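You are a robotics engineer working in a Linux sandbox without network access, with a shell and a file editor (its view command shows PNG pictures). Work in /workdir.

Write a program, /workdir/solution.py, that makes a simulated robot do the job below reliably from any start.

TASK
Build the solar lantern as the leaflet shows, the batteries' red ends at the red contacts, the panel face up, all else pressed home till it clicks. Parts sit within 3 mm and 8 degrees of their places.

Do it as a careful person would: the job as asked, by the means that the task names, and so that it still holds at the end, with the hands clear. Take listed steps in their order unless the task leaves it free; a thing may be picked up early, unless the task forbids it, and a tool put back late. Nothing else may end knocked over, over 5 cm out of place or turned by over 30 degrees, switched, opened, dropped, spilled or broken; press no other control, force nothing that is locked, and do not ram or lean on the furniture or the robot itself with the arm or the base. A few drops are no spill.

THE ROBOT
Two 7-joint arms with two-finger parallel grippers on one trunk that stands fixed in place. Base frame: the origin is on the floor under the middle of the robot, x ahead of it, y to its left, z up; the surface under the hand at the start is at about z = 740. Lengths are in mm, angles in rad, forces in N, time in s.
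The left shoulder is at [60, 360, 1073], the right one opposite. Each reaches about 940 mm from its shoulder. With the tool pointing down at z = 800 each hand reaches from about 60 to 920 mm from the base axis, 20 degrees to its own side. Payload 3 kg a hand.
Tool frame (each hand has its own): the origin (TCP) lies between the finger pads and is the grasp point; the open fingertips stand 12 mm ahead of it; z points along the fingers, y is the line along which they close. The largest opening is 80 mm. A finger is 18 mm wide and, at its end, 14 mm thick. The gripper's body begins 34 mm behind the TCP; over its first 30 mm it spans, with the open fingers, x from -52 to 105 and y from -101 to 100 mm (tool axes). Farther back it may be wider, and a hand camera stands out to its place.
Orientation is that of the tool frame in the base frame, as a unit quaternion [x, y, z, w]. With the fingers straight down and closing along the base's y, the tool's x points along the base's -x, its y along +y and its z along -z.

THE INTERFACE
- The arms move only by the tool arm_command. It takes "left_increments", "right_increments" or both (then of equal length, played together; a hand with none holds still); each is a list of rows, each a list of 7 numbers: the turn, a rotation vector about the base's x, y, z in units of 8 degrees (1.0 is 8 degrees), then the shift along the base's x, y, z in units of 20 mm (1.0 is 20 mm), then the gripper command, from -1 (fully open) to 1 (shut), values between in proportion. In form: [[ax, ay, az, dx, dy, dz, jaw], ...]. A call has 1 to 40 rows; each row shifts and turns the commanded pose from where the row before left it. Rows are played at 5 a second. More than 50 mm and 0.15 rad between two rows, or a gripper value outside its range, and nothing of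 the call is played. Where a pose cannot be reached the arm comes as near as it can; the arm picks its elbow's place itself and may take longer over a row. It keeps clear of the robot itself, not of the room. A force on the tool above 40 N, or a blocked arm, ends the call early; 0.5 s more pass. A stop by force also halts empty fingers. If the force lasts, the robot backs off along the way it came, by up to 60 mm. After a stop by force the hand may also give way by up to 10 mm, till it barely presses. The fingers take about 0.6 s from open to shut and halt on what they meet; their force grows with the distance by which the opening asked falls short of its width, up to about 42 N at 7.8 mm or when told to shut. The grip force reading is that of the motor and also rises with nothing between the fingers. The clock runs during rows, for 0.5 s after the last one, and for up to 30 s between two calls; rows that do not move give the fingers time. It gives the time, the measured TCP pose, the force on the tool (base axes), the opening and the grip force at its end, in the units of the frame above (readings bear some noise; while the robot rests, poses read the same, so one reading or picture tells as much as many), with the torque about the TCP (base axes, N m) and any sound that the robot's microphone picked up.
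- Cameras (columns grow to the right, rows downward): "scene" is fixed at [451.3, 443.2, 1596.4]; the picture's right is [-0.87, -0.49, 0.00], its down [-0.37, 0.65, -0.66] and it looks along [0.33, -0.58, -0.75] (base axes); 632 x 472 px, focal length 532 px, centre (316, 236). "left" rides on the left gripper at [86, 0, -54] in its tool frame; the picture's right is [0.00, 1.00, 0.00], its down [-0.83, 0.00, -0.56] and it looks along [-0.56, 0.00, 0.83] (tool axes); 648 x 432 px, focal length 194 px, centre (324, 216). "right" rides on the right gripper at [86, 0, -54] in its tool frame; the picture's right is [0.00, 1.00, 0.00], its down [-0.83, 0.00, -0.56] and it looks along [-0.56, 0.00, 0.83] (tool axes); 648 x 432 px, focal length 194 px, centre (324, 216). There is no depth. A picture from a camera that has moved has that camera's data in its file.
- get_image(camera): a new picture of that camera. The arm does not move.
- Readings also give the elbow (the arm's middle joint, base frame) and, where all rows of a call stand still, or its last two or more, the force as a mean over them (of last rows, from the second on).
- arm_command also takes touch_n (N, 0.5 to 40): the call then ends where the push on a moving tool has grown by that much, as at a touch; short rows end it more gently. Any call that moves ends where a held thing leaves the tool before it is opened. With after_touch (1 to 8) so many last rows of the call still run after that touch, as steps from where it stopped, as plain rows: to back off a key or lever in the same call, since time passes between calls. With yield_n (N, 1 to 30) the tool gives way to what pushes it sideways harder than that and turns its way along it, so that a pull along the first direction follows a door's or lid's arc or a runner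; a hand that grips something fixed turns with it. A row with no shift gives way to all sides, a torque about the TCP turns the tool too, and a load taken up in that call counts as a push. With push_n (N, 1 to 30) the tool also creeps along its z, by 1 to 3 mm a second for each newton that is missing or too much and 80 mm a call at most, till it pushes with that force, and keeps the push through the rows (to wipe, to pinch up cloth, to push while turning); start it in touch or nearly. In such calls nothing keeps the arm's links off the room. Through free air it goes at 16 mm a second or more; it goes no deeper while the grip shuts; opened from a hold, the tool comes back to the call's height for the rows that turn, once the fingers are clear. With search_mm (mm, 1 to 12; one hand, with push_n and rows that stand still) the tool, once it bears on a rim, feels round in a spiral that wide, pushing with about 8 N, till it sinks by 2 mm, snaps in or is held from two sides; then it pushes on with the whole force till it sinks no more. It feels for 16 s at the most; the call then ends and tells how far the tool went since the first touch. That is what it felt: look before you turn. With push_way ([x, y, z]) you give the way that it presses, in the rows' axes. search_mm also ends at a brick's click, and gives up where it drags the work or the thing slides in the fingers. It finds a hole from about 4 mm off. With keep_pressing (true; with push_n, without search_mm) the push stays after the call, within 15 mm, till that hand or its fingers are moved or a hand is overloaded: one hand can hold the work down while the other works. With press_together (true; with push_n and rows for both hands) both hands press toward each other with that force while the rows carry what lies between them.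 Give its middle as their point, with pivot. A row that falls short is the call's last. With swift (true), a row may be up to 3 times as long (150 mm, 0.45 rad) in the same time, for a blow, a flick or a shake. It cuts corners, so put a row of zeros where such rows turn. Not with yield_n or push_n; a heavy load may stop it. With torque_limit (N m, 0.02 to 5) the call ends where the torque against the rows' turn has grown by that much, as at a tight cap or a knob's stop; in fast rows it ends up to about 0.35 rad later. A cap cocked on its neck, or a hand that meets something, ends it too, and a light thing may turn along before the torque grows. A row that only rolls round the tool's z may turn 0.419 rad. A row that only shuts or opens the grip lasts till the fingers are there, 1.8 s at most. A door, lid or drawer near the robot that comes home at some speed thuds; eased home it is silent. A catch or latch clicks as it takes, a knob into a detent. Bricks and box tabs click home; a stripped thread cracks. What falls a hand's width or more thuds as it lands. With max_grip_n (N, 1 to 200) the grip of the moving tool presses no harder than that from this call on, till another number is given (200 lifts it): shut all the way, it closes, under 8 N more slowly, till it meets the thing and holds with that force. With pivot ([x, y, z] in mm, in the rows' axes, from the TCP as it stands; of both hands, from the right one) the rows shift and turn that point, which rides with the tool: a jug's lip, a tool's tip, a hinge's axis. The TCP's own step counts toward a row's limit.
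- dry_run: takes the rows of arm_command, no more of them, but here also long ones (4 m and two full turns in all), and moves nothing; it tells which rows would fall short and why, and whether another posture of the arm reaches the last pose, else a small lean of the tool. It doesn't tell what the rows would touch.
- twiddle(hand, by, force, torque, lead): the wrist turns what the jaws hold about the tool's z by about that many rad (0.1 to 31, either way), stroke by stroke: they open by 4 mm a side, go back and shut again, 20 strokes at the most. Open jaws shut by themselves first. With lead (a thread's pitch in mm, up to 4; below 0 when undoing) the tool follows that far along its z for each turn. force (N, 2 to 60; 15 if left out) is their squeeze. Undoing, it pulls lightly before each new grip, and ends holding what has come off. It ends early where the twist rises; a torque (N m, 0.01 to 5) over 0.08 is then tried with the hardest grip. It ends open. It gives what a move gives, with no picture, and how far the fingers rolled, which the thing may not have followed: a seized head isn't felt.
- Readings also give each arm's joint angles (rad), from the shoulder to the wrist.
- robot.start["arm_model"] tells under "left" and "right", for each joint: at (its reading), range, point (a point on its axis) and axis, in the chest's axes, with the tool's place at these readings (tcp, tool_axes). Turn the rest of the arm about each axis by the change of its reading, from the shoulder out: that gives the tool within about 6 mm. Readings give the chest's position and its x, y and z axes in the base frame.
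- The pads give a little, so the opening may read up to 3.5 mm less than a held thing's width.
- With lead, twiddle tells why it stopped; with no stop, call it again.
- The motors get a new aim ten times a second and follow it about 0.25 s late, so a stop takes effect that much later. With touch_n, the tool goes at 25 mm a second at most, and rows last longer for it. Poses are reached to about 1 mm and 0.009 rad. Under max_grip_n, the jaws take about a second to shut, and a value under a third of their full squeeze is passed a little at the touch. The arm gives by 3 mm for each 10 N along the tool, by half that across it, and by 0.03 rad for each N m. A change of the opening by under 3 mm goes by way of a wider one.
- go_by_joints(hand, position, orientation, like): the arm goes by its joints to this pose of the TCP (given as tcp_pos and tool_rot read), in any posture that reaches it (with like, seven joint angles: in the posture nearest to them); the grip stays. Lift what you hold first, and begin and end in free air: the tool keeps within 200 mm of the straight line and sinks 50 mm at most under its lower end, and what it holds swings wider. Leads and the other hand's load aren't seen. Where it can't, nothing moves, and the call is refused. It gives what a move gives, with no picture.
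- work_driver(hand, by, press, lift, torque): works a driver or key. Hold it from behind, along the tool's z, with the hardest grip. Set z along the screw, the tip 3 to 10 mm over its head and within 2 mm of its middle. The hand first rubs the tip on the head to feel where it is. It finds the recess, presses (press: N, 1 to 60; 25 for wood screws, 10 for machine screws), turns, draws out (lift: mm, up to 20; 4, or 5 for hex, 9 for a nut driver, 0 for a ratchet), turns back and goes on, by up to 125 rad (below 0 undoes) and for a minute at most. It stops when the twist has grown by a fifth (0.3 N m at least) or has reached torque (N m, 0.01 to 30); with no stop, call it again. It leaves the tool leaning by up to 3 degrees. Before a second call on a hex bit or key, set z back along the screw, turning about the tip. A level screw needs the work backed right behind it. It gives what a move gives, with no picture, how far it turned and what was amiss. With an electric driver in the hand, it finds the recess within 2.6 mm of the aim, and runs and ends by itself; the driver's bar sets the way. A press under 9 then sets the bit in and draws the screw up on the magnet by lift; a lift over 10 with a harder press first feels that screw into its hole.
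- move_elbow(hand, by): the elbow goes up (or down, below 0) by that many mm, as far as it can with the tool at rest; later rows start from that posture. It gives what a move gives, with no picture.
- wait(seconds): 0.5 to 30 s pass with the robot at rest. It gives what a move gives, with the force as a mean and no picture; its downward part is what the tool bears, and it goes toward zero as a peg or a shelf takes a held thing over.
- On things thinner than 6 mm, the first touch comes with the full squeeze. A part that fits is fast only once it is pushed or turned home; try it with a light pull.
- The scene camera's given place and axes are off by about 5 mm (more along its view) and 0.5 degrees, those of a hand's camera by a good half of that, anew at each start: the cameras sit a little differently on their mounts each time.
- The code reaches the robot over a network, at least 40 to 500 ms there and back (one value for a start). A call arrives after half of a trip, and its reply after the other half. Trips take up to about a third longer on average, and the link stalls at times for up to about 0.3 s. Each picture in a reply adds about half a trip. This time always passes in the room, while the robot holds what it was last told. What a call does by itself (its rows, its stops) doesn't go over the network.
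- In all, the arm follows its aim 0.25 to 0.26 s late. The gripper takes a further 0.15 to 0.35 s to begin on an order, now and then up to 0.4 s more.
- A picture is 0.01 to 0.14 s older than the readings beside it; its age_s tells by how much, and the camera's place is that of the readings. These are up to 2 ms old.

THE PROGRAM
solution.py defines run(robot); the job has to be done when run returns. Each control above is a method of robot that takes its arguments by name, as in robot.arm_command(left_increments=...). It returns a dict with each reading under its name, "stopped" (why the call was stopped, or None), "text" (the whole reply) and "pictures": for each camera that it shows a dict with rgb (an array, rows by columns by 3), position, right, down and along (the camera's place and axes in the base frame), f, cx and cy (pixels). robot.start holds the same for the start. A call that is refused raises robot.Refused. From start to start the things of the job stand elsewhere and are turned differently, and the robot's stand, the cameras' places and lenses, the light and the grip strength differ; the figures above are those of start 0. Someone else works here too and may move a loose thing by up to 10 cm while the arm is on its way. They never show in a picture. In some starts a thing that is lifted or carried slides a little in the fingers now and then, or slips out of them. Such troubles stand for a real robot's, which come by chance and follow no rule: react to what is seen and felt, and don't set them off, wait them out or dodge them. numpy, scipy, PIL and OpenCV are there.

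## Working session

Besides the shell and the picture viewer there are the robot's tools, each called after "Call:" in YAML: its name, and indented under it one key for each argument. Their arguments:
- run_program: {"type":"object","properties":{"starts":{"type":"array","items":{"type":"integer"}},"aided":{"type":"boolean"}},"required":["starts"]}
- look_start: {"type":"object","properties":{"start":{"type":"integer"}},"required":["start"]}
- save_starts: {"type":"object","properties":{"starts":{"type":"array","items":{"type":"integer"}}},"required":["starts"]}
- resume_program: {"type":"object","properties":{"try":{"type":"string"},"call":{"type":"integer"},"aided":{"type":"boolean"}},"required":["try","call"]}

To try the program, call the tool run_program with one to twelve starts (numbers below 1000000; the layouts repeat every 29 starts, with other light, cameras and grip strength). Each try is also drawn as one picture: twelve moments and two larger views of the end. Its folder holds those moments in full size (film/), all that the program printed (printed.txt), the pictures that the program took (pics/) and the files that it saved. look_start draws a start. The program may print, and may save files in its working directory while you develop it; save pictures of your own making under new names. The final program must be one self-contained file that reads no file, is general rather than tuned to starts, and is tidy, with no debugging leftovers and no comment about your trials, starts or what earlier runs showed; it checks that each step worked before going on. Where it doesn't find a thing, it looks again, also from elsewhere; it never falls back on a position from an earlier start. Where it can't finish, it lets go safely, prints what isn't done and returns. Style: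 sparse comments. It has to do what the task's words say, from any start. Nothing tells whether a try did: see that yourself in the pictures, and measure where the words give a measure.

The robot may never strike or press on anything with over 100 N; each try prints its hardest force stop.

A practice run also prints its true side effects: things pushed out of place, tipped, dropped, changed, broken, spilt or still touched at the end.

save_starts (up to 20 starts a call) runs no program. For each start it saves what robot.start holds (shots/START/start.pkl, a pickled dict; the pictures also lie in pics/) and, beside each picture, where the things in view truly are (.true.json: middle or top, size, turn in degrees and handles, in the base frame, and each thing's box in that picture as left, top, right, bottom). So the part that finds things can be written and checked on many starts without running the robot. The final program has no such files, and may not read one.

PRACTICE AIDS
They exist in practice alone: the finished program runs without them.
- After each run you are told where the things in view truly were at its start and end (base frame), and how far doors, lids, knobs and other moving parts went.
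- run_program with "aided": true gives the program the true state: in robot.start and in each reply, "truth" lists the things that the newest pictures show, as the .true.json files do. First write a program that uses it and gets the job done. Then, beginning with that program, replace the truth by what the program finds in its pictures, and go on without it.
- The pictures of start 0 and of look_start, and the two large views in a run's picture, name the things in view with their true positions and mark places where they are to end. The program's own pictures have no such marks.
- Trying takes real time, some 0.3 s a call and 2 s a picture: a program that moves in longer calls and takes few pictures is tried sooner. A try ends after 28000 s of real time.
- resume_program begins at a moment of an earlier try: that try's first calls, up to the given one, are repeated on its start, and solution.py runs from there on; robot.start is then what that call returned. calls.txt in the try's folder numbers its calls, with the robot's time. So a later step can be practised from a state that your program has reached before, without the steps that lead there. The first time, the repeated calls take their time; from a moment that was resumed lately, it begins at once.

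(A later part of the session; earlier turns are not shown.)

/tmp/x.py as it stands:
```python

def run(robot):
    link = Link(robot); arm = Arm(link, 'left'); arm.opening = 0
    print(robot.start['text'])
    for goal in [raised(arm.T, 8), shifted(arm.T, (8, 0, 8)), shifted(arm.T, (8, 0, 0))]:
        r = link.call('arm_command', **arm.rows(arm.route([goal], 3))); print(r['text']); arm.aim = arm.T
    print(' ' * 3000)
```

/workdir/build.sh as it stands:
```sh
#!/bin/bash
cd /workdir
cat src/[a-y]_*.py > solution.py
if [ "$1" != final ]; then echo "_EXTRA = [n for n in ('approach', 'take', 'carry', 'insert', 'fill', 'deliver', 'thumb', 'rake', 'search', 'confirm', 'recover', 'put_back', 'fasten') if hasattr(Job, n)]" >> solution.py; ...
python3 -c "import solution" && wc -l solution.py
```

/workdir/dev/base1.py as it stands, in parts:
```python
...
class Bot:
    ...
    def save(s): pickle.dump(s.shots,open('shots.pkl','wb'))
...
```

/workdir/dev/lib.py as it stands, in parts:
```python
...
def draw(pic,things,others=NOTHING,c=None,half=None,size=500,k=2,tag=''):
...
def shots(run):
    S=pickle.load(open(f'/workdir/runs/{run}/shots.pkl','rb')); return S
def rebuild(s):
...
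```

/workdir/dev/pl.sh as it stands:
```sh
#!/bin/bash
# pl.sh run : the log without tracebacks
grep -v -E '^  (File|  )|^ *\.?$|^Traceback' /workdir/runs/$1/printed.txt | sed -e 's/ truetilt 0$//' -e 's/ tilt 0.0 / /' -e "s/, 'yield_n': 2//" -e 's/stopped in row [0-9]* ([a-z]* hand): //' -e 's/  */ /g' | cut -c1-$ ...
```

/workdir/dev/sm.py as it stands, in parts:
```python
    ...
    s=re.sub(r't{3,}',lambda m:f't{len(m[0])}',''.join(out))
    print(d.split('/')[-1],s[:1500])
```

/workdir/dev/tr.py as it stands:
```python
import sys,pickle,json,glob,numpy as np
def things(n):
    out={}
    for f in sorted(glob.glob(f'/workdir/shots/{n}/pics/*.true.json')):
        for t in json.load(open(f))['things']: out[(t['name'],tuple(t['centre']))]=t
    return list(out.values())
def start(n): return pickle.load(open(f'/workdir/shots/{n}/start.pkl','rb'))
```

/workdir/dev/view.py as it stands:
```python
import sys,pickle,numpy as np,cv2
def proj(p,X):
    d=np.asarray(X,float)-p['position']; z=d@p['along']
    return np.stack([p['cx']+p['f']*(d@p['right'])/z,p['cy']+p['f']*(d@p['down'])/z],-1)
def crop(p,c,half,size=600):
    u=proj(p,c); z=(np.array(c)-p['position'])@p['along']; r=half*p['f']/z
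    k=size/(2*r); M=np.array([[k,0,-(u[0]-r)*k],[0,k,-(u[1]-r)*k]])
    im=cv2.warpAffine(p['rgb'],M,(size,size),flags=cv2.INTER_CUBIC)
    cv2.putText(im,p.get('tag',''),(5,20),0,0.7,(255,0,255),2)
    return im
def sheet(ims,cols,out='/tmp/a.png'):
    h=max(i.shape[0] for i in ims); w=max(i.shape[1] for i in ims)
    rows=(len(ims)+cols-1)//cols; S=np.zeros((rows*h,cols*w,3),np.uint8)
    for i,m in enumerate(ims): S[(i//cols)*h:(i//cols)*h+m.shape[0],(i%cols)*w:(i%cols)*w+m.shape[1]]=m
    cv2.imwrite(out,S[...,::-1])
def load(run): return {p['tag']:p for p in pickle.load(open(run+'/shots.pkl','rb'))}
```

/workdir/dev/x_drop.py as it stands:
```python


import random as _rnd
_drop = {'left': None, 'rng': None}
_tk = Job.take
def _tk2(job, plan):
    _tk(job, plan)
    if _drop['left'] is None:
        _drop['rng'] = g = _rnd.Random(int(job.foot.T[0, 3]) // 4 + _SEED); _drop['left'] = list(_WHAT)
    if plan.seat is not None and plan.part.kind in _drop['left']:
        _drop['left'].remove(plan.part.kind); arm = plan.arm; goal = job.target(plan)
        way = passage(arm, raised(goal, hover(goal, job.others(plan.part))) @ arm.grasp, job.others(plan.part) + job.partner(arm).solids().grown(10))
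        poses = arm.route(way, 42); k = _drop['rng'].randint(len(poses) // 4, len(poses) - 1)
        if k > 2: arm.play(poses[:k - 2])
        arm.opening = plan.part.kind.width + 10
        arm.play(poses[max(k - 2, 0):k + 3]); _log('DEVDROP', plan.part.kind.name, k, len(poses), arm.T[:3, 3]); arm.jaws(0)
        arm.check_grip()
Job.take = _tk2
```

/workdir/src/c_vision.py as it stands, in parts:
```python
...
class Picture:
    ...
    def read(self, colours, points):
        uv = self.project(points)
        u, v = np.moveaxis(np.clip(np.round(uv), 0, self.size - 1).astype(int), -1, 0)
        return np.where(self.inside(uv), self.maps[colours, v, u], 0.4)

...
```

```bash
cd /workdir; grep -n "self.park(self.partner(arm))" src/f_job.py | wc -l; sed -n '/def park/,/finding things/p;/def recover/,/pressing home/p;/def press/,/def insert/p' src/f_job.py; export OMP_NUM_THREADS=1; for k in ROOF FRAME; do (timeout 400 python3 dev/mc.py $k 12 1 > /tmp/mc_$k.txt 2>&1 &) ; done; sleep 150; cat /tmp/mc_ROOF.txt /tmp/mc_FRAME.txt
```

```text
8
    def park(self, arm):
        goal = tool(PARK[arm.hand])
        if distance(arm.T, goal) > 30:
            way = passage(arm, goal, self.others(arm.held) + self.partner(arm).solids().grown(10), CRUISE)
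            arm.play(arm.route(way if way and arm.reaches(way) else [raised(arm.aim, max(0, 1030 - arm.aim[2, 3]))], 42))
        if distance(arm.T, goal) > 30 or arm.folded():
            arm.unfold(goal)

    # ---- finding things
    def press(self, arm, seat):
        """Presses the held part home; returns whether it went in."""
        part, kind, snaps = arm.held, arm.held.kind, self.link.snaps
        arm.feel(kind.entry + 10, 3, 1.4)
        arm.push(kind.press, 8)
        if kind is POST and self.link.snaps == snaps and part.T[2, 3] - seat[2, 3] > kind.entry - 3:
            arm.play([arm.aim] * 8, push_n=kind.press, search_mm=4, push_way=[0, 0, -1])
        if self.link.snaps == snaps and part.T[2, 3] - seat[2, 3] < kind.entry - 3:
            arm.push(kind.press + 8, 10)
        arm.push(1, 7)
        return self.link.snaps > snaps or part.T[2, 3] - seat[2, 3] < kind.entry / 2

    def insert(self, plan, arms):
    def recover(self, plan):
        """Gets the hands clear after a mishap, and finds a part that has gone astray."""
        arm, part = plan.arm, plan.part
        if arm.held and arm.lost():
            arm.held, self.astray = None, part
        if not arm.held:
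            arm.jaws(min(80, max(arm.width, plan.width + part.kind.narrow)))
        arm.move(raised(arm.aim, max(20, CRUISE - arm.aim[2, 3])), step=16)
        self.park(self.partner(arm))
        if not arm.held:
            self.park(arm)
        if not self.astray:
            return
        steps = list(itertools.takewhile(lambda step: step[0] is part.kind, self.steps))
        self.retrieve(part, [plan.origin] + [self.foot.T @ seat for _, seat in steps])
        self.astray = None
        for step, yaw in itertools.product(steps, (0, 90) if part.kind is PANEL else (0,)):
            for T in alike(part.kind, self.foot.T @ step[1] @ spin(yaw)):
                if part.misfit(raised(T, np.clip(part.T[2, 3] - T[2, 3], 0, part.kind.entry - 4))) < 3.5:
                    return self.book(part, step, T)

    # ---- pressing home
0 [ -75. -156.] x629 tilt 0 gap 2: DIRECT(0>0) 0s
1 [ -91. -114.] x653 tilt 180 gap 4: rake[  28. -106.] STUCK pulls 0 2s
2 [-107.  -90.] x652 tilt 180 gap 21: rake[ -28. -106.] STUCK pulls 0 2s
3 [ -29. -151.] x679 tilt 180 gap 30: rake[-35. -61.] STUCK pulls 0 3s
4 [  -5. -139.] x719 tilt 0 gap 3: DIRECT(0>0) 0s
5 [-157. -132.] x617 tilt 180 gap 54: rake[ 78. -78.] STUCK pulls 0 3s
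6 [ -37. -155.] x723 tilt 0 gap 12: DIRECT(0>0) 0s
7 [-150.  -76.] x594 tilt 0 gap 43: DIRECT(0>0) 0s
8 [-117. -212.] x607 tilt 0 gap 3: DIRECT(0>0) 0s
9 [-142.  -85.] x632 tilt 0 gap 39: DIRECT(0>0) 0s
10 [-115. -208.] x609 tilt 0 gap 0: DIRECT(0>0) 0s
11 [-109. -114.] x686 tilt 0 gap 32: DIRECT(0>0) 0s
roof 8 of 12
0 [   4. -168.] x706 tilt 0 gap 18: DIRECT(0>0) 0s
1 [ -5. -96.] x697 tilt 180 gap 12: relay(pane,80) DIRECT(0>0) 1s
2 [ -93. -221.] x702 tilt 180 gap 73: relay(pane,80) DIRECT(5>5) 0s
3 [-140. -136.] x633 tilt 0 gap 88: DIRECT(0>0) 0s
4 [-82. -76.] x713 tilt 0 gap 9: DIRECT(20>20) 0s
5 [ -16. -231.] x743 tilt 0 gap 17: DIRECT(0>0) 0s
6 [ -30. -180.] x678 tilt 0 gap 65: DIRECT(0>0) 0s
7 [-106. -264.] x601 tilt 0 gap 99: DIRECT(0>0) 0s
8 [-85.  -9.] x688 tilt 0 gap 0: rake[-78. -78.] DIRECT(0>0) 10s
9 [-133. -137.] x569 tilt 0 gap 77: DIRECT(0>0) 0s
10 [ -99. -232.] x674 tilt 0 gap 89: DIRECT(0>0) 0s
11 [ -75. -150.] x632 tilt 0 gap 60: DIRECT(0>0) 0s
panel frame 12 of 12
```

```bash
cd /workdir; sed -i "s/k = _drop\['rng'\].randint(len(poses) \/\/ 4, len(poses) - 1)/k = _drop['rng'].randint(0, len(poses) * 4 \/\/ 5)/" dev/x_drop.py; grep -n randint dev/x_drop.py; (cat dev/x_drop.py; echo "_SEED, _WHAT = 2, [LAMP, POST, PANEL]") > /tmp/x.py; ./build.sh /tmp/x.py
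```

```text
13:        poses = arm.route(way, 42); k = _drop['rng'].randint(0, len(poses) * 4 // 5)
1818 solution.py
```

Call:
run_program:
  starts: [24,3,5,8,9,10]
  aided: true

```text
start 24: the program ran to its end; ended at 1954 s after 858 calls; force stops 0; side effects: none; picture: runs/033_start24/film.png
truly, at the start (base frame, mm): lantern foot middle [736.0, -105.0, 756.0], turned -73.0 degrees; lantern solar panel middle [621.0, 34.0, 756.0], turned -76.0 degrees; red-ended battery middle [596.0, 135.0, 753.0], turned 14.0 degrees; red-ended battery middle [607.0, 91.0, 753.0], turned 14.0 degrees; lamp unit middle [823.0, 39.0, 774.0], turned -108.0 degrees; opal shade middle [800.0, 151.0, 776.0], turned -86.0 degrees; corner post middle [811.0, -256.0, 804.0], turned -96.0 degrees; corner post middle [808.0, -295.0, 804.0], turned -96.0 degrees; corner post middle [804.0, -335.0, 804.0], turned -96.0 degrees; corner post middle [800.0, -375.0, 804.0], turned -96.0 degrees; lantern roof middle [630.0, -273.0, 754.0], turned -55.0 degrees; panel frame middle [699.0, -429.0, 748.0], turned -61.0 degrees; parts rest middle [611.0, 77.0, 747.0], turned -76.0 degrees; post holder middle [806.0, -315.0, 752.0], turned -96.0 degrees
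truly, at the end (base frame, mm): lantern foot middle [735.0, -104.0, 756.0], turned -73.0 degrees; lantern solar panel middle [622.0, 34.0, 756.0], turned -76.0 degrees; lamp unit middle [735.0, -104.0, 790.0], turned -163.0 degrees; opal shade middle [735.0, -104.0, 818.0], turned -163.0 degrees; corner post middle [708.0, -156.0, 803.0], turned -87.0 degrees; corner post middle [763.0, -51.0, 803.0], turned -88.0 degrees; corner post middle [788.0, -131.0, 803.0], turned -73.0 degrees; corner post middle [609.0, -144.0, 744.0], turned 64.0 degrees; lantern roof middle [630.0, -273.0, 754.0], turned -55.0 degrees; panel frame middle [699.0, -429.0, 748.0], turned -61.0 degrees
                                                                                                                                                                                                                                                                                                                                                                                                                                                                                                                                                                                                                                                                                                                                                                                                                                                                                                                                                                                                                                                                                                                                                                                                                                                                                                                                                                                                                                                                                                                                                                                                                                                                                                                                                                              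                                                                                                                                                                                                                                                                                                                                                                                                                                                                                                                                                                                                                                                                                                                                                                                                                    .

start 3: the program ran to its end; ended at 1438 s after 618 calls; force stops 0; side effects: none; picture: runs/033_start3/film.png
truly, at the start (base frame, mm): lantern foot middle [712.0, -67.0, 756.0], turned -97.0 degrees; lantern solar panel middle [633.0, 64.0, 756.0], turned -95.0 degrees; red-ended battery middle [642.0, 168.0, 753.0], turned -5.0 degrees; red-ended battery middle [638.0, 123.0, 753.0], turned -5.0 degrees; lamp unit middle [826.0, -57.0, 774.0], turned -79.0 degrees; opal shade middle [775.0, 173.0, 776.0], turned -111.0 degrees; corner post middle [837.0, -276.0, 804.0], turned -116.0 degrees; corner post middle [819.0, -312.0, 804.0], turned -116.0 degrees; corner post middle [801.0, -348.0, 804.0], turned -116.0 degrees; corner post middle [783.0, -384.0, 804.0], turned -116.0 degrees; lantern roof middle [676.0, -293.0, 754.0], turned -84.0 degrees; panel frame middle [585.0, -400.0, 748.0], turned -87.0 degrees; parts rest middle [637.0, 108.0, 747.0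], turned -95.0 degrees; brake disc middle [230.0, -930.0, 748.0], turned 180.0 degrees; blue parts tray middle [225.0, -985.0, 745.0], turned 180.0 degrees; small solder spool middle [298.0, -1030.0, 760.0], turned 180.0 degrees
truly, at the end (base frame, mm): lantern foot middle [712.0, -68.0, 756.0], turned -97.0 degrees; lantern solar panel middle [631.0, 63.0, 756.0], turned -95.0 degrees; lamp unit middle [712.0, -68.0, 790.0], turned -98.0 degrees; opal shade middle [712.0, -68.0, 818.0], turned -98.0 degrees; corner post middle [665.0, -104.0, 803.0], turned -97.0 degrees; corner post middle [675.0, -21.0, 803.0], turned -98.0 degrees; corner post middle [748.0, -115.0, 803.0], turned -97.0 degrees; corner post middle [759.0, -32.0, 803.0], turned -87.0 degrees; lantern roof middle [712.0, -68.0, 861.0], turned -98.0 degrees; panel frame middle [585.0, -400.0, 748.0], turned -87.0 degrees
                                                                                                                                                                                                                                                                                                                                                                                                                                                                                                                                                                                                                                                                                                                                                                                                                                                                                                                                                                                                                                                                                                                                                                                                                                                                                                                                                                                                                                                                                                                                              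                                                                                                                                                                                                                                                                                                                                                                                                                                                                                                                                                                                                                                                                                                                                                                                                                                                                                                                                                                                                                                                    .

start 5: the program ran to its end; ended at 1344 s after 697 calls; force stops 0; side effects: none; picture: runs/033_start5/film.png
truly, at the start (base frame, mm): lantern foot middle [781.0, -102.0, 756.0], turned -100.0 degrees; lantern solar panel middle [686.0, 107.0, 756.0], turned -51.0 degrees; red-ended battery middle [621.0, 188.0, 753.0], turned 39.0 degrees; red-ended battery middle [649.0, 153.0, 753.0], turned 39.0 degrees; lamp unit middle [865.0, 30.0, 774.0], turned -70.0 degrees; opal shade middle [900.0, 202.0, 776.0], turned -75.0 degrees; corner post middle [845.0, -295.0, 804.0], turned -103.0 degrees; corner post middle [835.0, -334.0, 804.0], turned -103.0 degrees; corner post middle [826.0, -373.0, 804.0], turned -103.0 degrees; corner post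 middle [817.0, -412.0, 804.0], turned -103.0 degrees; lantern roof middle [667.0, -260.0, 754.0], turned -73.0 degrees; panel frame middle [590.0, -378.0, 748.0], turned -98.0 degrees; parts rest middle [659.0, 141.0, 747.0], turned -51.0 degrees; post holder middle [831.0, -354.0, 752.0], turned -103.0 degrees
truly, at the end (base frame, mm): lantern foot middle [781.0, -102.0, 756.0], turned -100.0 degrees; lantern solar panel middle [686.0, 95.0, 756.0], turned -64.0 degrees; lamp unit middle [781.0, -102.0, 790.0], turned -100.0 degrees; opal shade middle [781.0, -102.0, 818.0], turned -100.0 degrees; corner post middle [830.0, -68.0, 803.0], turned -54.0 degrees; corner post middle [733.0, -136.0, 803.0], turned -85.0 degrees; corner post middle [747.0, -53.0, 803.0], turned -70.0 degrees; lantern roof middle [781.0, -102.0, 861.0], turned -100.0 degrees; panel frame middle [590.0, -378.0, 748.0], turned -98.0 degrees
                                                                                                                                                                                                                                                                                                                                                                                                                                                                                                                                                                                                                                                                                                                                                                                                                                                                                                                                                                                                                                                                                                                                                                                                                                                                                                                                                                                                                                                                                                                   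                                                                                                                                                                                                                                                                                                                                                                                                                                                                                                                                                                                                                                                                                                                                                                                                                                                                                                                                                                                                                                                                               .

start 8: the program ran to its end; ended at 2910 s after 1557 calls; force stops 0; side effects: none; picture: runs/033_start8/film.png
truly, at the start (base frame, mm): lantern foot middle [719.0, -120.0, 756.0], turned -94.0 degrees; lantern solar panel middle [620.0, 110.0, 756.0], turned -110.0 degrees; red-ended battery middle [656.0, 208.0, 753.0], turned -20.0 degrees; red-ended battery middle [641.0, 165.0, 753.0], turned -20.0 degrees; lamp unit middle [781.0, 50.0, 774.0], turned -82.0 degrees; opal shade middle [801.0, 193.0, 776.0], turned -95.0 degrees; corner post middle [832.0, -286.0, 804.0], turned -65.0 degrees; corner post middle [848.0, -322.0, 804.0], turned -65.0 degrees; corner post middle [865.0, -359.0, 804.0], turned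 -65.0 degrees; corner post middle [882.0, -395.0, 804.0], turned -65.0 degrees; lantern roof middle [720.0, -294.0, 754.0], turned -95.0 degrees; panel frame middle [593.0, -331.0, 748.0], turned -67.0 degrees; parts rest middle [635.0, 151.0, 747.0], turned -110.0 degrees
truly, at the end (base frame, mm): lantern foot middle [721.0, -120.0, 756.0], turned -94.0 degrees; lantern solar panel middle [620.0, 110.0, 756.0], turned -110.0 degrees; lamp unit middle [721.0, -120.0, 790.0], turned -94.0 degrees; opal shade middle [721.0, -120.0, 818.0], turned -94.0 degrees; corner post middle [672.0, -154.0, 803.0], turned 71.0 degrees; corner post middle [766.0, -81.0, 803.0], turned -49.0 degrees; corner post middle [760.0, -164.0, 803.0], turned -64.0 degrees; corner post middle [682.0, -75.0, 803.0], turned -79.0 degrees; lantern roof middle [722.0, -119.0, 864.0], turned -94.0 degrees; panel frame middle [593.0, -331.0, 748.0], turned -67.0 degrees; parts rest middle [635.0, 151.0, 747.0], turned -110.0 degrees
                                                                                                                                                                                                                                                                                                                                                                                                                                                                                                                                                                                                                                                                                                                                                                                                                                                                                                                                                                                                                                                                                                                                                                                                                                                                                                                                                                                                                            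                                                                                                                                                                                                                                                                                                                                                                                                                                                                                                                                                                                                                                                                                                                                                                                                                                                                                                                                                                                                                                                                                                                                                                      .

start 9: the program ran to its end; ended at 468 s after 230 calls; force stops 0; side effects: none; picture: runs/033_start9/film.png
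truly, at the start (base frame, mm): lantern foot middle [705.0, -74.0, 756.0], turned -106.0 degrees; lantern solar panel middle [647.0, 105.0, 756.0], turned -76.0 degrees; red-ended battery middle [621.0, 206.0, 753.0], turned 14.0 degrees; red-ended battery middle [633.0, 162.0, 753.0], turned 14.0 degrees; lamp unit middle [844.0, -30.0, 774.0], turned -109.0 degrees; opal shade middle [754.0, 193.0, 776.0], turned -105.0 degrees; corner post middle [803.0, -299.0, 804.0], turned -71.0 degrees; corner post middle [816.0, -337.0, 804.0], turned -71.0 degrees; corner post middle [829.0, -375.0, 804.0], turned -71.0 degrees; corner post middle [842.0, -413.0, 804.0], turned -71.0 degrees; lantern roof middle [673.0, -259.0, 754.0], turned -98.0 degrees; panel frame middle [715.0, -397.0, 748.0], turned -89.0 degrees; parts rest middle [636.0, 148.0, 747.0], turned -76.0 degrees
truly, at the end (base frame, mm): lantern foot middle [706.0, -75.0, 756.0], turned -106.0 degrees; lantern solar panel middle [647.0, 105.0, 756.0], turned -76.0 degrees; red-ended battery middle [692.0, -71.0, 767.0], turned -106.0 degrees; red-ended battery middle [721.0, -80.0, 767.0], turned -106.0 degrees; lamp unit middle [900.0, -37.0, 774.0], turned -119.0 degrees; opal shade middle [754.0, 193.0, 776.0], turned -105.0 degrees; corner post middle [803.0, -299.0, 804.0], turned -71.0 degrees; corner post middle [816.0, -337.0, 804.0], turned -71.0 degrees; corner post middle [829.0, -375.0, 804.0], turned -71.0 degrees; corner post middle [842.0, -413.0, 804.0], turned -71.0 degrees; lantern roof middle [673.0, -259.0, 754.0], turned -98.0 degrees; panel frame middle [715.0, -397.0, 748.0], turned -89.0 degrees; parts rest middle [636.0, 147.0, 747.0], turned -76.0 degrees
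                                                                                                                                                                                                                                                                                                                                                                                                                                                                                                                                                                                                                                                                                                                                                                                                                                                                                                                                                                                                                                                                                                                                                                                                                                                                                                                                                                                                                                                                                                                                                                                                                                                                                                                                                                                                                                                                                                                                                                                                                                                                                                                                                                                                                                                                                                                                                                                                                                                                                                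                                                                                                  .

start 10: the program ran to its end; ended at 2229 s after 827 calls; force stops 0; side effects: none; picture: runs/033_start10/film.png
truly, at the start (base frame, mm): lantern foot middle [739.0, -69.0, 756.0], turned -94.0 degrees; lantern solar panel middle [679.0, 89.0, 756.0], turned -83.0 degrees; red-ended battery middle [667.0, 192.0, 753.0], turned 7.0 degrees; red-ended battery middle [672.0, 148.0, 753.0], turned 7.0 degrees; lamp unit middle [863.0, 83.0, 774.0], turned -87.0 degrees; opal shade middle [813.0, 224.0, 776.0], turned -75.0 degrees; corner post middle [788.0, -249.0, 804.0], turned -94.0 degrees; corner post middle [785.0, -289.0, 804.0], turned -94.0 degrees; corner post middle [782.0, -329.0, 804.0], turned -94.0 degrees; corner post middle [779.0, -369.0, 804.0], turned -94.0 degrees; lantern roof middle [606.0, -183.0, 754.0], turned -84.0 degrees; panel frame middle [598.0, -358.0, 748.0], turned -93.0 degrees; parts rest middle [674.0, 133.0, 747.0], turned -83.0 degrees; post holder middle [783.0, -309.0, 752.0], turned -94.0 degrees
truly, at the end (base frame, mm): lantern foot middle [739.0, -68.0, 756.0], turned -94.0 degrees; lantern solar panel middle [679.0, 89.0, 756.0], turned -83.0 degrees; lamp unit middle [739.0, -68.0, 790.0], turned -93.0 degrees; opal shade middle [739.0, -68.0, 818.0], turned -93.0 degrees; corner post middle [778.0, -112.0, 803.0], turned -94.0 degrees; corner post middle [699.0, -23.0, 803.0], turned -49.0 degrees; corner post middle [783.0, -29.0, 803.0], turned -82.0 degrees; corner post middle [670.0, -217.0, 744.0], turned -24.0 degrees; lantern roof middle [603.0, -182.0, 754.0], turned -86.0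 degrees; panel frame middle [598.0, -358.0, 748.0], turned -93.0 degrees
                                                                                                                                                                                                                                                                                                                                                                                                                                                                                                                                                                                                                                                                                                                                                                                                                                                                                                                                                                                                                                                                                                                                                                                                                                                                                                                                                                                                                                                                                                                                                                                                                                                                                                                                                                                                                                                                                                                                                                                                                                                                                                                                                                                                                                                                                                                                                                                                                      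                                                                                                                                                                            .
```

```bash
cd /workdir; sed -i 's/s\[:1500\]/s[:int(__import__("os").environ.get("N",1500))]/' dev/sm.py; N=2300 python3 dev/sm.py 033
```

```text
033_start10  |BAr tP* |BAl tP* U |LAl DD lamp tu0.82 h(lamp u 0.95) FOUND(0.0 [-0.4 -0. -0. ] yaw 0.2 truetilt 0) |LAl t*P |SHl t C(T,0.87,2.5) [shade] tt* U |POr {#201TT} DD post tu0.59 h(post a 0.96) FOUND(90.0 [ 0.1 0. -0.1] yaw 0.0 truetilt 90) U |POr slid(2,13,-1°) slid(2,12,-0°) t*P |POr tP* |POr tu0.88 h(post a 0.00) FOUND(3.0 [0.5 0.5 0.6] yaw 0.0 truetilt 3) |POr slid(3,15,-0°) t*P |POr h(foot a 0.00) h(foot a 0.00) h(foot a 0.82) h(foot a 0.00) h(foot a 0.00) h(foot a 0.83) h(foot a 0.00) h(foot a 0.00) h(foot a 0.82) h(foot a 0.00) h(foot a 0.00) h(foot a 0.83) !carry things do not stay put! h(foot a 0.00) h(foot a 0.00) h(foot a 0.81) h(foot a 0.00) h(foot a 0.00) h(foot a 0.82) h(foot a 0.00) h(foot a 0.00) h(foot a 0.82) h(foot a 0.00) h(foot a 0.00) h(foot a 0.81) !carry things do not stay put! t tu0.47 h(post a 0.94) FOUND(90.0 [ 0.3 -0.3 -0.1] yaw 0.0 truetilt 90) |POr h(foot a 0.00) h(foot a 0.00) h(foot a 0.83) h(foot a 0.00) h(foot a 0.00) h(foot a 0.85) h(foot a 0.00) h(foot a 0.00) h(foot a 0.82) h(foot a 0.00) h(foot a 0.00) h(foot a 0.81) !carry things do not stay put! h(foot a 0.00) h(foot a 0.00) h(foot a 0.83) h(foot a 0.00) h(foot a 0.00) h(foot a 0.82) h(foot a 0.00) h(foot a 0.00) h(foot a 0.80) h(foot a 0.00) h(foot a 0.00) h(foot a 0.80) !carry things do not stay put! t tu0.48 h(post a 0.95) FOUND(90.0 [ 0.6 0.1 -0.1] yaw -0.0 truetilt 90) |POr h(foot a 0.00) h(foot a 0.00) h(foot a 0.82) h(foot a 0.00) h(foot a 0.00) h(foot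 a 0.81) h(foot a 0.00) h(foot a 0.00) h(foot a 0.81) h(foot a 0.00) h(foot a 0.00) h(foot a 0.81) !carry things do not stay put! h(foot a 0.00) h(foot a 0.00) h(foot a 0.81) h(foot a 0.00) h(foot a 0.00) h(foot a 0.81) h(foot a 0.00) h(foot a 0.00) h(foot a 0.82) h(foot a 0.00) h(foot a 0.00) h(foot a 0.82) !carry things do not stay put! t tu0.50 h(post a 0.95) FOUND(90.0 [ 0.3 0.8 -0.1] yaw 0.0 truetilt 90) |POr h(foot a 0.00) h(foot a 0.00) h(foot a 0.87) h(foot a 0.00) h(foot a 0.00) h(foot a 0.85) h(foot a 0.00) h(foot a 0.00) h(foot a 0.81) h(foot a 0.00) h(foot a 0.00) h(foot a 0.83) !carry things do not stay put! h(foot a 0.00) h(foot a 0.00) h(foot a 0.84) h(foot a 0.00) h(foot a 0.00) h(foot a 0.82) h(foot a 0.00) h(foot a 0.00) h(foot a 0.83) h(foot a 0.00) h(foot a 0.00) h(foot a 0.82) !carry things do not st
033_start24  |BAr tP* U |BAr tP* |LAl DD lamp tu0.83 h(lamp u 0.96) FOUND(0.0 [-0.2 -0.1 0. ] yaw 0.7 truetilt 0) |LAr t*P |SHl !carry the left arm fell short! !carry the left arm fell short! t U tu0.84 h(shade a 0.81) FOUND(0.0 [-0.4 -0.2 1.1] yaw -0.4 truetilt 0) |SHl t C(T,0.86,2.3) [shade] t3* |POr {#246T} DD post tu0.77 h(post a 0.40) FOUND(82.2 [ 0.2 -0.7 1.3] yaw 0.0 truetilt 81) NOPLAN tPP tu0.48 h(post a 0.00) tu0.75 h(post a 0.00) FOUND(80.9 [0.5 0.1 0.6] yaw 0.0 truetilt 81) RAKED True NOPLAN tP tu0.78 h(post a 0.00) FOUND(100.2 [ 1. -0.1 -0.4] yaw -0.0 truetilt 81) RAKED True NOPLAN tP tu0.82 h(post a 0.00) FOUND(80.4 [ 0.2 0.5 -0.5] yaw 0.0 truetilt 81) RAKED True NOPLAN tP tu0.68 h(post a 0.48) FOUND(81.1 [ 1.2 -0.9 2.6] yaw 0.0 truetilt 81) RAKED True NOPLAN tPP tu0.76 h(post a 0.53) FOUND(81.5 [-0.1 0.6 0.3] yaw -0.0 truetilt 82) RAKED True NOPLAN tPP tu0.75 h(post a 0.57) FOUND(82.2 [ 0.4 -0.4 0.7] yaw -0.0 truetilt 82) RAKED True NOPLAN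 tP tu0.53 h(post a 0.83) FOUND(90.0 [ 0.8 -0.1 -0.1] yaw -0.0 truetilt 90) RAKED True |POr E(0,-0,-3) t*P |POr slid(0,11,0°) slid(0,12,1°) t*P |POr tP* NOPLAN tPP tu0.41 h(post a 0.00) tu0.89 h(post a 0.90) FOUND(89.5 [-0.5 -0.9 -0.4] yaw -0.0 truetilt 90) RAKED True |POrR t |POl !carry no clear way for the left arm! !carry no clear way for the left arm! t tu0.86 h(post a 0.98) FOUND(90.0 [ 0.1 0.5 -0.1] yaw -0.0 truetilt 90) |POl h(post a 0.00) tu0.87 h(post a 0.98) FOUND(90.0 [-0.2 0.8 -0.1] yaw -0.0 truetilt 90) |POr h(foot a 0.00) h(foot a 0.39) !search no clear way for the right arm! h(foot a 0.00) h(foot a 0.33) !search no clear way for the right arm! t tu0.89 h(post a 0.98) FOUND(90.0 [-0.3 0.1 -0.1] yaw 0.0 truetilt 90) |POr h(foot a 0.00) h(foot a 0.35) !search no clear way for the right arm! h(foot a 0.00) h(foot a 0.32) !search no clear way for the right arm! t tu0.89 h(post a 0.97) FOUND(90.0 [ 0.3 0.3 -0.1] yaw -0.0 truetilt 90) |POr h(foot a 0.00) h(foot a 0.40) !search no clear way for the right arm! h(foot a 0.00) h(foot a 0.29) !search no clear way for the right arm! t tu0.89 h(post a 0.97) FOUND(90.0 [-0.9 0. -0.1] yaw -0.0 truetilt 90) |POr h(foot a 0.00) h(foot a 0.28) !search no clear way for the right arm! h(foot a 0.00) h(foot a 0.37) !search no clear way for the right arm! t tu0.87 h(post a 0.96) F
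033_start3  |BAr tP* |BAl tP* U |LAr h(lamp u 0.88) |LAr DD lamp tu0.92 h(lamp u 0.95) FOUND(0.0 [-0. 0.1 -0. ] yaw 0.5 truetilt 0) |LAr tP* |SHl t C(T,0.81,2.2) [shade] tt* |POr DD post tu0.90 h(post a 0.00) FOUND(0.1 [-0.1 -0.1 -0.1] yaw 0.0 truetilt 0) |POr t*P |POr tP* |POr tP* |POr tP* |ROr t C(T,0.89,1.7) [roof ] t4* |PVr DD solar U tu0.51 h(solar p 0.00) U tu0.47 h(solar p 0.00) tu0.39 h(solar p 0.00) tu0.48 h(solar p 0.00) tu0.36 h(solar p 0.00) tu0.52 h(solar p 0.00) FOUND(155.2 [ 71. -206.7 -2.5] yaw 83.4 truetilt 0) NOPLAN RAKED False h(solar p 0.00) h(solar p 0.00) h(solar p 0.00) h(solar p 0.00) !approach no way to bring the solar panel to its pl! NOPLAN RAKED False h(solar p 0.00) h(solar p 0.00) h(solar p 0.00) h(solar p 0.00) !approach no way to bring the solar panel to its pl! NOPLAN RAKED False h(solar p 0.00) h(solar p 0.00) h(solar p 0.00) h(solar p 0.00) !approach no way to bring the solar panel to its pl! NOPLAN RAKED False h(solar p 0.00) h(solar p 0.00) h(solar p 0.00) h(solar p 0.00) !approach no way to bring the solar panel to its pl! !fill no way to bring the solar panel to its place! Not done: solar panel, panel frame (no way to bring the solar panel to its place) END 1438|1452
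033_start5  h(shade a 0.30) h(shade a 0.28) h(shade a 0.26) h(shade a 0.28) h(shade a 0.94) |BAr tP* |BAr tP* |LAl DD lamp tu0.89 h(lamp u 0.94) FOUND(0.0 [ 0.4 -0.2 -0. ] yaw 0.3 truetilt 0) |LAr slid(8,16,-0°) tP slid(8,16,1°) t*P |SHl !carry the left arm fell short! !carry the left arm fell short! !put_back the left arm fell short! t U tu0.92 h(shade a 0.91) FOUND(0.2 [ 0.2 -0. 1. ] yaw -0.5 truetilt 0) |SHl t C(T,0.83,2.0) [shade] tt* |POr DD post tu0.90 h(post a 0.00) FOUND(0.1 [0.1 0.3 0.6] yaw 0.0 truetilt 0) |POr t*P |POr E(1,-0,-3) t*P |POr tP* |POr tP* |ROr t C(T,0.87,2.1) [roof ] t10* |PVr DD solar tu0.46 h(solar p 0.00) U tu0.50 h(solar p 0.00) tu0.31 h(solar p 0.00) tu0.55 h(solar p 0.01) U tu0.32 h(solar p 0.00) tu0.56 h(solar p 0.00) FOUND(8.9 [ 10.2 22.9 -11.5] yaw 9.3 truetilt 0) NOPLAN RAKED False h(solar p 0.00) h(solar p 0.00) h(solar p 0.00) h(solar p 0.00) !approach no way to bring the solar panel to its pl! NOPLAN RAKED False h(solar p 0.00) h(solar p 0.00) h(solar p 0.00) h(solar p 0.00) !approach no way to bring the solar panel to its pl! NOPLAN RAKED False h(solar p 0.00) h(solar p 0.00) h(solar p 0.00) h(solar p 0.00) !approach no way to bring the solar panel to its pl! NOPLAN RAKED False h(solar p 0.00) h(solar p 0.00) h(solar p 0.00) h(solar p 0.00) !approach no way to bring the solar panel to its pl! !fill no way to bring the solar panel to its place! Not done: solar panel, panel frame (no way to bring the solar panel to its place) END 1344|1407
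033_start8  |BAr tP* |BAl tP* |LAl DD lamp tu0.85 h(lamp u 0.96) FOUND(0.0 [ 0.5 0.6 -0. ] yaw -0.1 truetilt 0) U |LAr tP* |SHl t C(T,0.89,2.6) [shade] tt* |POr DD post tu0.90 h(post a 0.00) FOUND(72.1 [ 0.3 -0.3 0.2] yaw -0.0 truetilt 108) |POr tP* |POr t*P |POr tP* |POr tPP C(F,0.42,8.7) !deliver the post is not seen in its seat! tu0.90 h(post a 0.00) FOUND(3.0 [-0.4 0.5 2. ] yaw -0.0 truetilt 177) |POr tPP C(T,0.86,2.6) [post ] t17P [lamp ] t10 [shade] t10 [lamp ] t10 [post ] t17P [post ] t10 [post ] t10 [post ] t10 [post ] t17P [lamp ] t14 [shade] t14 [lamp ] t14 [post ] t17P [post ] t14 [post ] t14 [post ] t14 [post ] t17P [lamp ] t16 [shade] t16 [lamp ] t16 [post ] t17P [post ] t16 [post ] t16 [post ] t16 Not done: a click is missing after the post |ROr t3 C(F,0.83,8.0) !deliver the roof is not seen in its seat! tu0.85 h(roof a 0.00) FOUND(4.2 [-0.5 -0.1 0.3] yaw -0.2 truetilt 4) |ROr tt C(F,0.86,8.9) !deliver the roof is not seen in its seat! tu0.84 h(roof a 0.00) FOUND(4.2 [ 0.3 -0.3 0.5] yaw 0.3 truetilt 4) |ROr tt C(F,0.87,8.7) !deliver the roof is not seen in its seat! tu0.84 h(roof a 0.00) FOUND(4.2 [-0.2 0.1 0.5] yaw -0.2 truetilt 4) |ROr tt C(F,0.87,8.9) !deliver the roof is not seen in its seat! tu0.85 h(roof a 0.00) FOUND(4.3 [0.3 0.5 0.6] yaw -0.3 truetilt 4) |ROr t4 C(F,0.87,9.0) !deliver the roof is not seen in its seat! tu0.84 h(roof a 0.00) FOUND(4.3 [ 0.4 -0.6 0.5] yaw 0.5 truetilt 4) |ROr t4 C(F,0.82,8.9) !deliver the roof is not seen in its seat! tu0.84 h(roof a 0.00) FOUND(4.2 [ 0.4 -0. 0.2] yaw -0.3 truetilt 4) |ROr tt C(F,0.87,8.9) !deliver the roof is not seen in its seat! tu0.84 h(roof a 0.00) FOUND(4.1 [ 0.4 -0.3 0.2] yaw -0.0 truetilt 4) |ROr tt C(F,0.87,8.8) !deliver the roof is not seen in its seat! tu0.85 h(roof a 0.00) FOUND(4.2 [-0.4 -0.1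 0.4] yaw 0.1 truetilt 4) |ROr tt C(F,0.87,9.0) !deliver the roof is not seen in its seat! tu0.85 h(roof a 0.00) FOUND(4.3 [ 0.2 -0.4 0.3] yaw 0.2 truetilt 4) |ROr t3 C(F,0.89,8.9) !deliver the roof is not seen in its seat! tu0.85 h(roof a 0.00) FOUND(4.2 [ 0.4 -0.2 0.6] yaw -0.3 truetilt 4) |ROr t3 C(F,0.83,8.5) !deliver the roof is not seen in its seat! tu0.85 h(roof a 0.00) FOUND(4.2 [-0.4 -0.1 0.4] yaw -0.4 truetilt 4) |ROr tt C(F,0.88,8.9) !deliver the roof is not seen in its seat! !fill the roof 
033_start9  |BAr tP* |BAl tP* U |LAr DD lamp tu0.87 h(lamp u 0.94) FOUND(0.0 [-0.1 -0.4 -0. ] yaw -0.4 truetilt 0) NOPLAN RAKED False U !approach no way to bring the lamp unit to its plac! NOPLAN RAKED False !approach no way to bring the lamp unit to its plac! NOPLAN RAKED False !approach no way to bring the lamp unit to its plac! NOPLAN RAKED False !approach no way to bring the lamp unit to its plac! !fill no way to bring the lamp unit to its place! Not done: lamp unit, shade, post, post, post, post, roof, solar panel, panel frame (no way to bring the lamp unit to its place) END 467|440
```

```bash
cd /workdir; export OMP_NUM_THREADS=1; dev/pl.sh 033_start8 170 | grep -n -E "tumbled|RETRIEVED|PLAN post" | head -12;  dev/pl.sh 033_start10 170 | grep -n -E "tumbled|RETRIEVED" | head -5; cat > /tmp/a.py <<'E'
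exec(open('/workdir/dev/lib.py').read())
from PIL import Image
ims=[]
def ends(run,pick):
    S=shots(run); out=[]
    for s in S:
        for t in s['truth'] or []:
            if t['name']=='corner post' and pick(t):
                d=np.linalg.norm(np.array(t['centre'])-s['position']); out.append((d,s,t))
    return sorted(out,key=lambda r:r[0])
for run,pick in (('033_start10',lambda t:abs(t['tilt']-90)<3 and t['centre'][2]<750),('033_start8',lambda t:100<t['tilt']<120),('033_start24',lambda t:abs(t['tilt']-90)<3 and t['centre'][2]<750)):
    r=ends(run,pick)
    for d,s,t in [r[0],r[len(r)//8]]:
        print(run,s['tag'],round(d),t)
        p=rebuild(s); ims.append(draw(p,[],c=np.array(t['centre']),half=75,size=530,tag=p.tag))
Image.fromarray(np.vstack([np.hstack(ims[i::2]) for i in (0,1)])).save('/tmp/a.png')
E
python3 /tmp/a.py
```

```text
45:[188|220] tumbled 0.85 pic 28 from [763.4 4.4 763.7] lamp unit at [764.6 5.6 774. ] yaw 1.1 tilt 0.7 ERR [ 0.6 0.6 -0. ] yaw 0.1
47:[188|221] RETRIEVED lamp unit at [764.5 5.6 774. ] yaw 0.9 ERR [ 0.5 0.6 -0. ] yaw -0.1
79:[322|359] PLAN post right last=True cost 2.7 lean 5 then 5 tilted 0 to [762.6 -80.3 744. ] call 175
85:[383|425] tumbled 0.90 pic 54 from [ 875.4 -267.4 761.1] post at [ 879.3 -265.3 760.2] yaw -136.2 tilt 72.1 ERR [ 0.3 -0.3 0.2] yaw -0.0 truetilt 108
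87:[383|425] RETRIEVED post at [ 879.3 -265.3 760.2] yaw -136.2 tilt 72.1 ERR [ 0.3 -0.3 0.2] yaw -0.0 truetilt 108
88:[383|430] PLAN post right last=True cost 3.3 lean 5 then 5 tilted 0 to [762.6 -80.3 744. ] call 216
102:[434|480] PLAN post right last=True cost 4.4 lean 10 then 10 tilted 0 to [ 758.2 -164.5 744. ] call 243
116:[479|531] PLAN post right last=True cost 5.5 lean 15 then 15 tilted 0 to [679.4 -75.1 744. ] call 270
130:[527|584] PLAN post right last=True cost 17.8 lean 23 then 50 tilted 0 to [ 674.9 -159.3 744. ] call 297
147:[637|703] tumbled 0.90 pic 92 from [ 677.3 -157.5 819.1] post at [ 676.6 -157.5 805. ] yaw -119.7 tilt 3.0 ERR [-0.4 0.5 2. ] yaw -0.0 truetilt 177
149:[637|704] RETRIEVED post at [ 676.6 -157.5 805. ] yaw -119.7 tilt 3.0 ERR [-0.4 0.5 2. ] yaw -0.0 truetilt 177
150:[653|714] PLAN post right last=True cost 2.4 lean 3 then 0 tilted 0 to [ 673.8 -158.9 744. ] call 361
46:[212|256] tumbled 0.82 pic 33 from [800.9 14.1 762.8] lamp unit at [802. 13.8 773.7] yaw 77.4 tilt 0.2 ERR [ 0. -0.2 -0.3] yaw 0.4
48:[212|258] RETRIEVED lamp unit at [801.6 14. 774. ] yaw -12.8 ERR [-0.4 -0. -0. ] yaw 0.2
87:[404|456] tumbled 0.59 pic 59 from [ 669.5 -223.3 745.5] post at [ 671.8 -221.7 740.6] yaw -18.0 tilt 89.5 ERR [ 1.8 0.3 -3.4] yaw 0.0 truetilt 90
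89:[404|457] RETRIEVED post at [ 670.1 -222. 743.9] yaw 61.3 tilt 90.0 ERR [ 0.1 0. -0.1] yaw 0.0 truetilt 90
121:[560|614] tumbled 0.88 pic 82 from [ 787.6 -284.6 817.5] post at [ 787.5 -285.5 804.6] yaw 121.1 tilt 3.0 ERR [0.5 0.5 0.6] yaw 0.0 truetilt 3
033_start10 157_approach 162 {'name': 'corner post', 'centre': [668.0, -223.0, 744.0], 'size': [8.0, 8.0, 118.0], 'yaw': -25.0, 'tilt': 90, 'foot_top_z': [739.0, 749.0]}
033_start10 155_retrieve 196 {'name': 'corner post', 'centre': [668.0, -223.0, 744.0], 'size': [8.0, 8.0, 118.0], 'yaw': -25.0, 'tilt': 90, 'foot_top_z': [739.0, 749.0]}
033_start8 77_approach 170 {'name': 'corner post', 'centre': [880.0, -265.0, 760.0], 'size': [8.0, 8.0, 118.0], 'yaw': -69.0, 'tilt': 108, 'foot_top_z': [738.0, 783.0]}
033_start8 50_retrieve 197 {'name': 'corner post', 'centre': [879.0, -265.0, 760.0], 'size': [8.0, 8.0, 118.0], 'yaw': -69.0, 'tilt': 108, 'foot_top_z': [738.0, 783.0]}
033_start24 128_approach 111 {'name': 'corner post', 'centre': [747.0, -270.0, 744.0], 'size': [8.0, 8.0, 118.0], 'yaw': -7.0, 'tilt': 90, 'foot_top_z': [739.0, 749.0]}
033_start24 120_retrieve 195 {'name': 'corner post', 'centre': [747.0, -270.0, 744.0], 'size': [8.0, 8.0, 118.0], 'yaw': -7.0, 'tilt': 90, 'foot_top_z': [739.0, 749.0]}
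```

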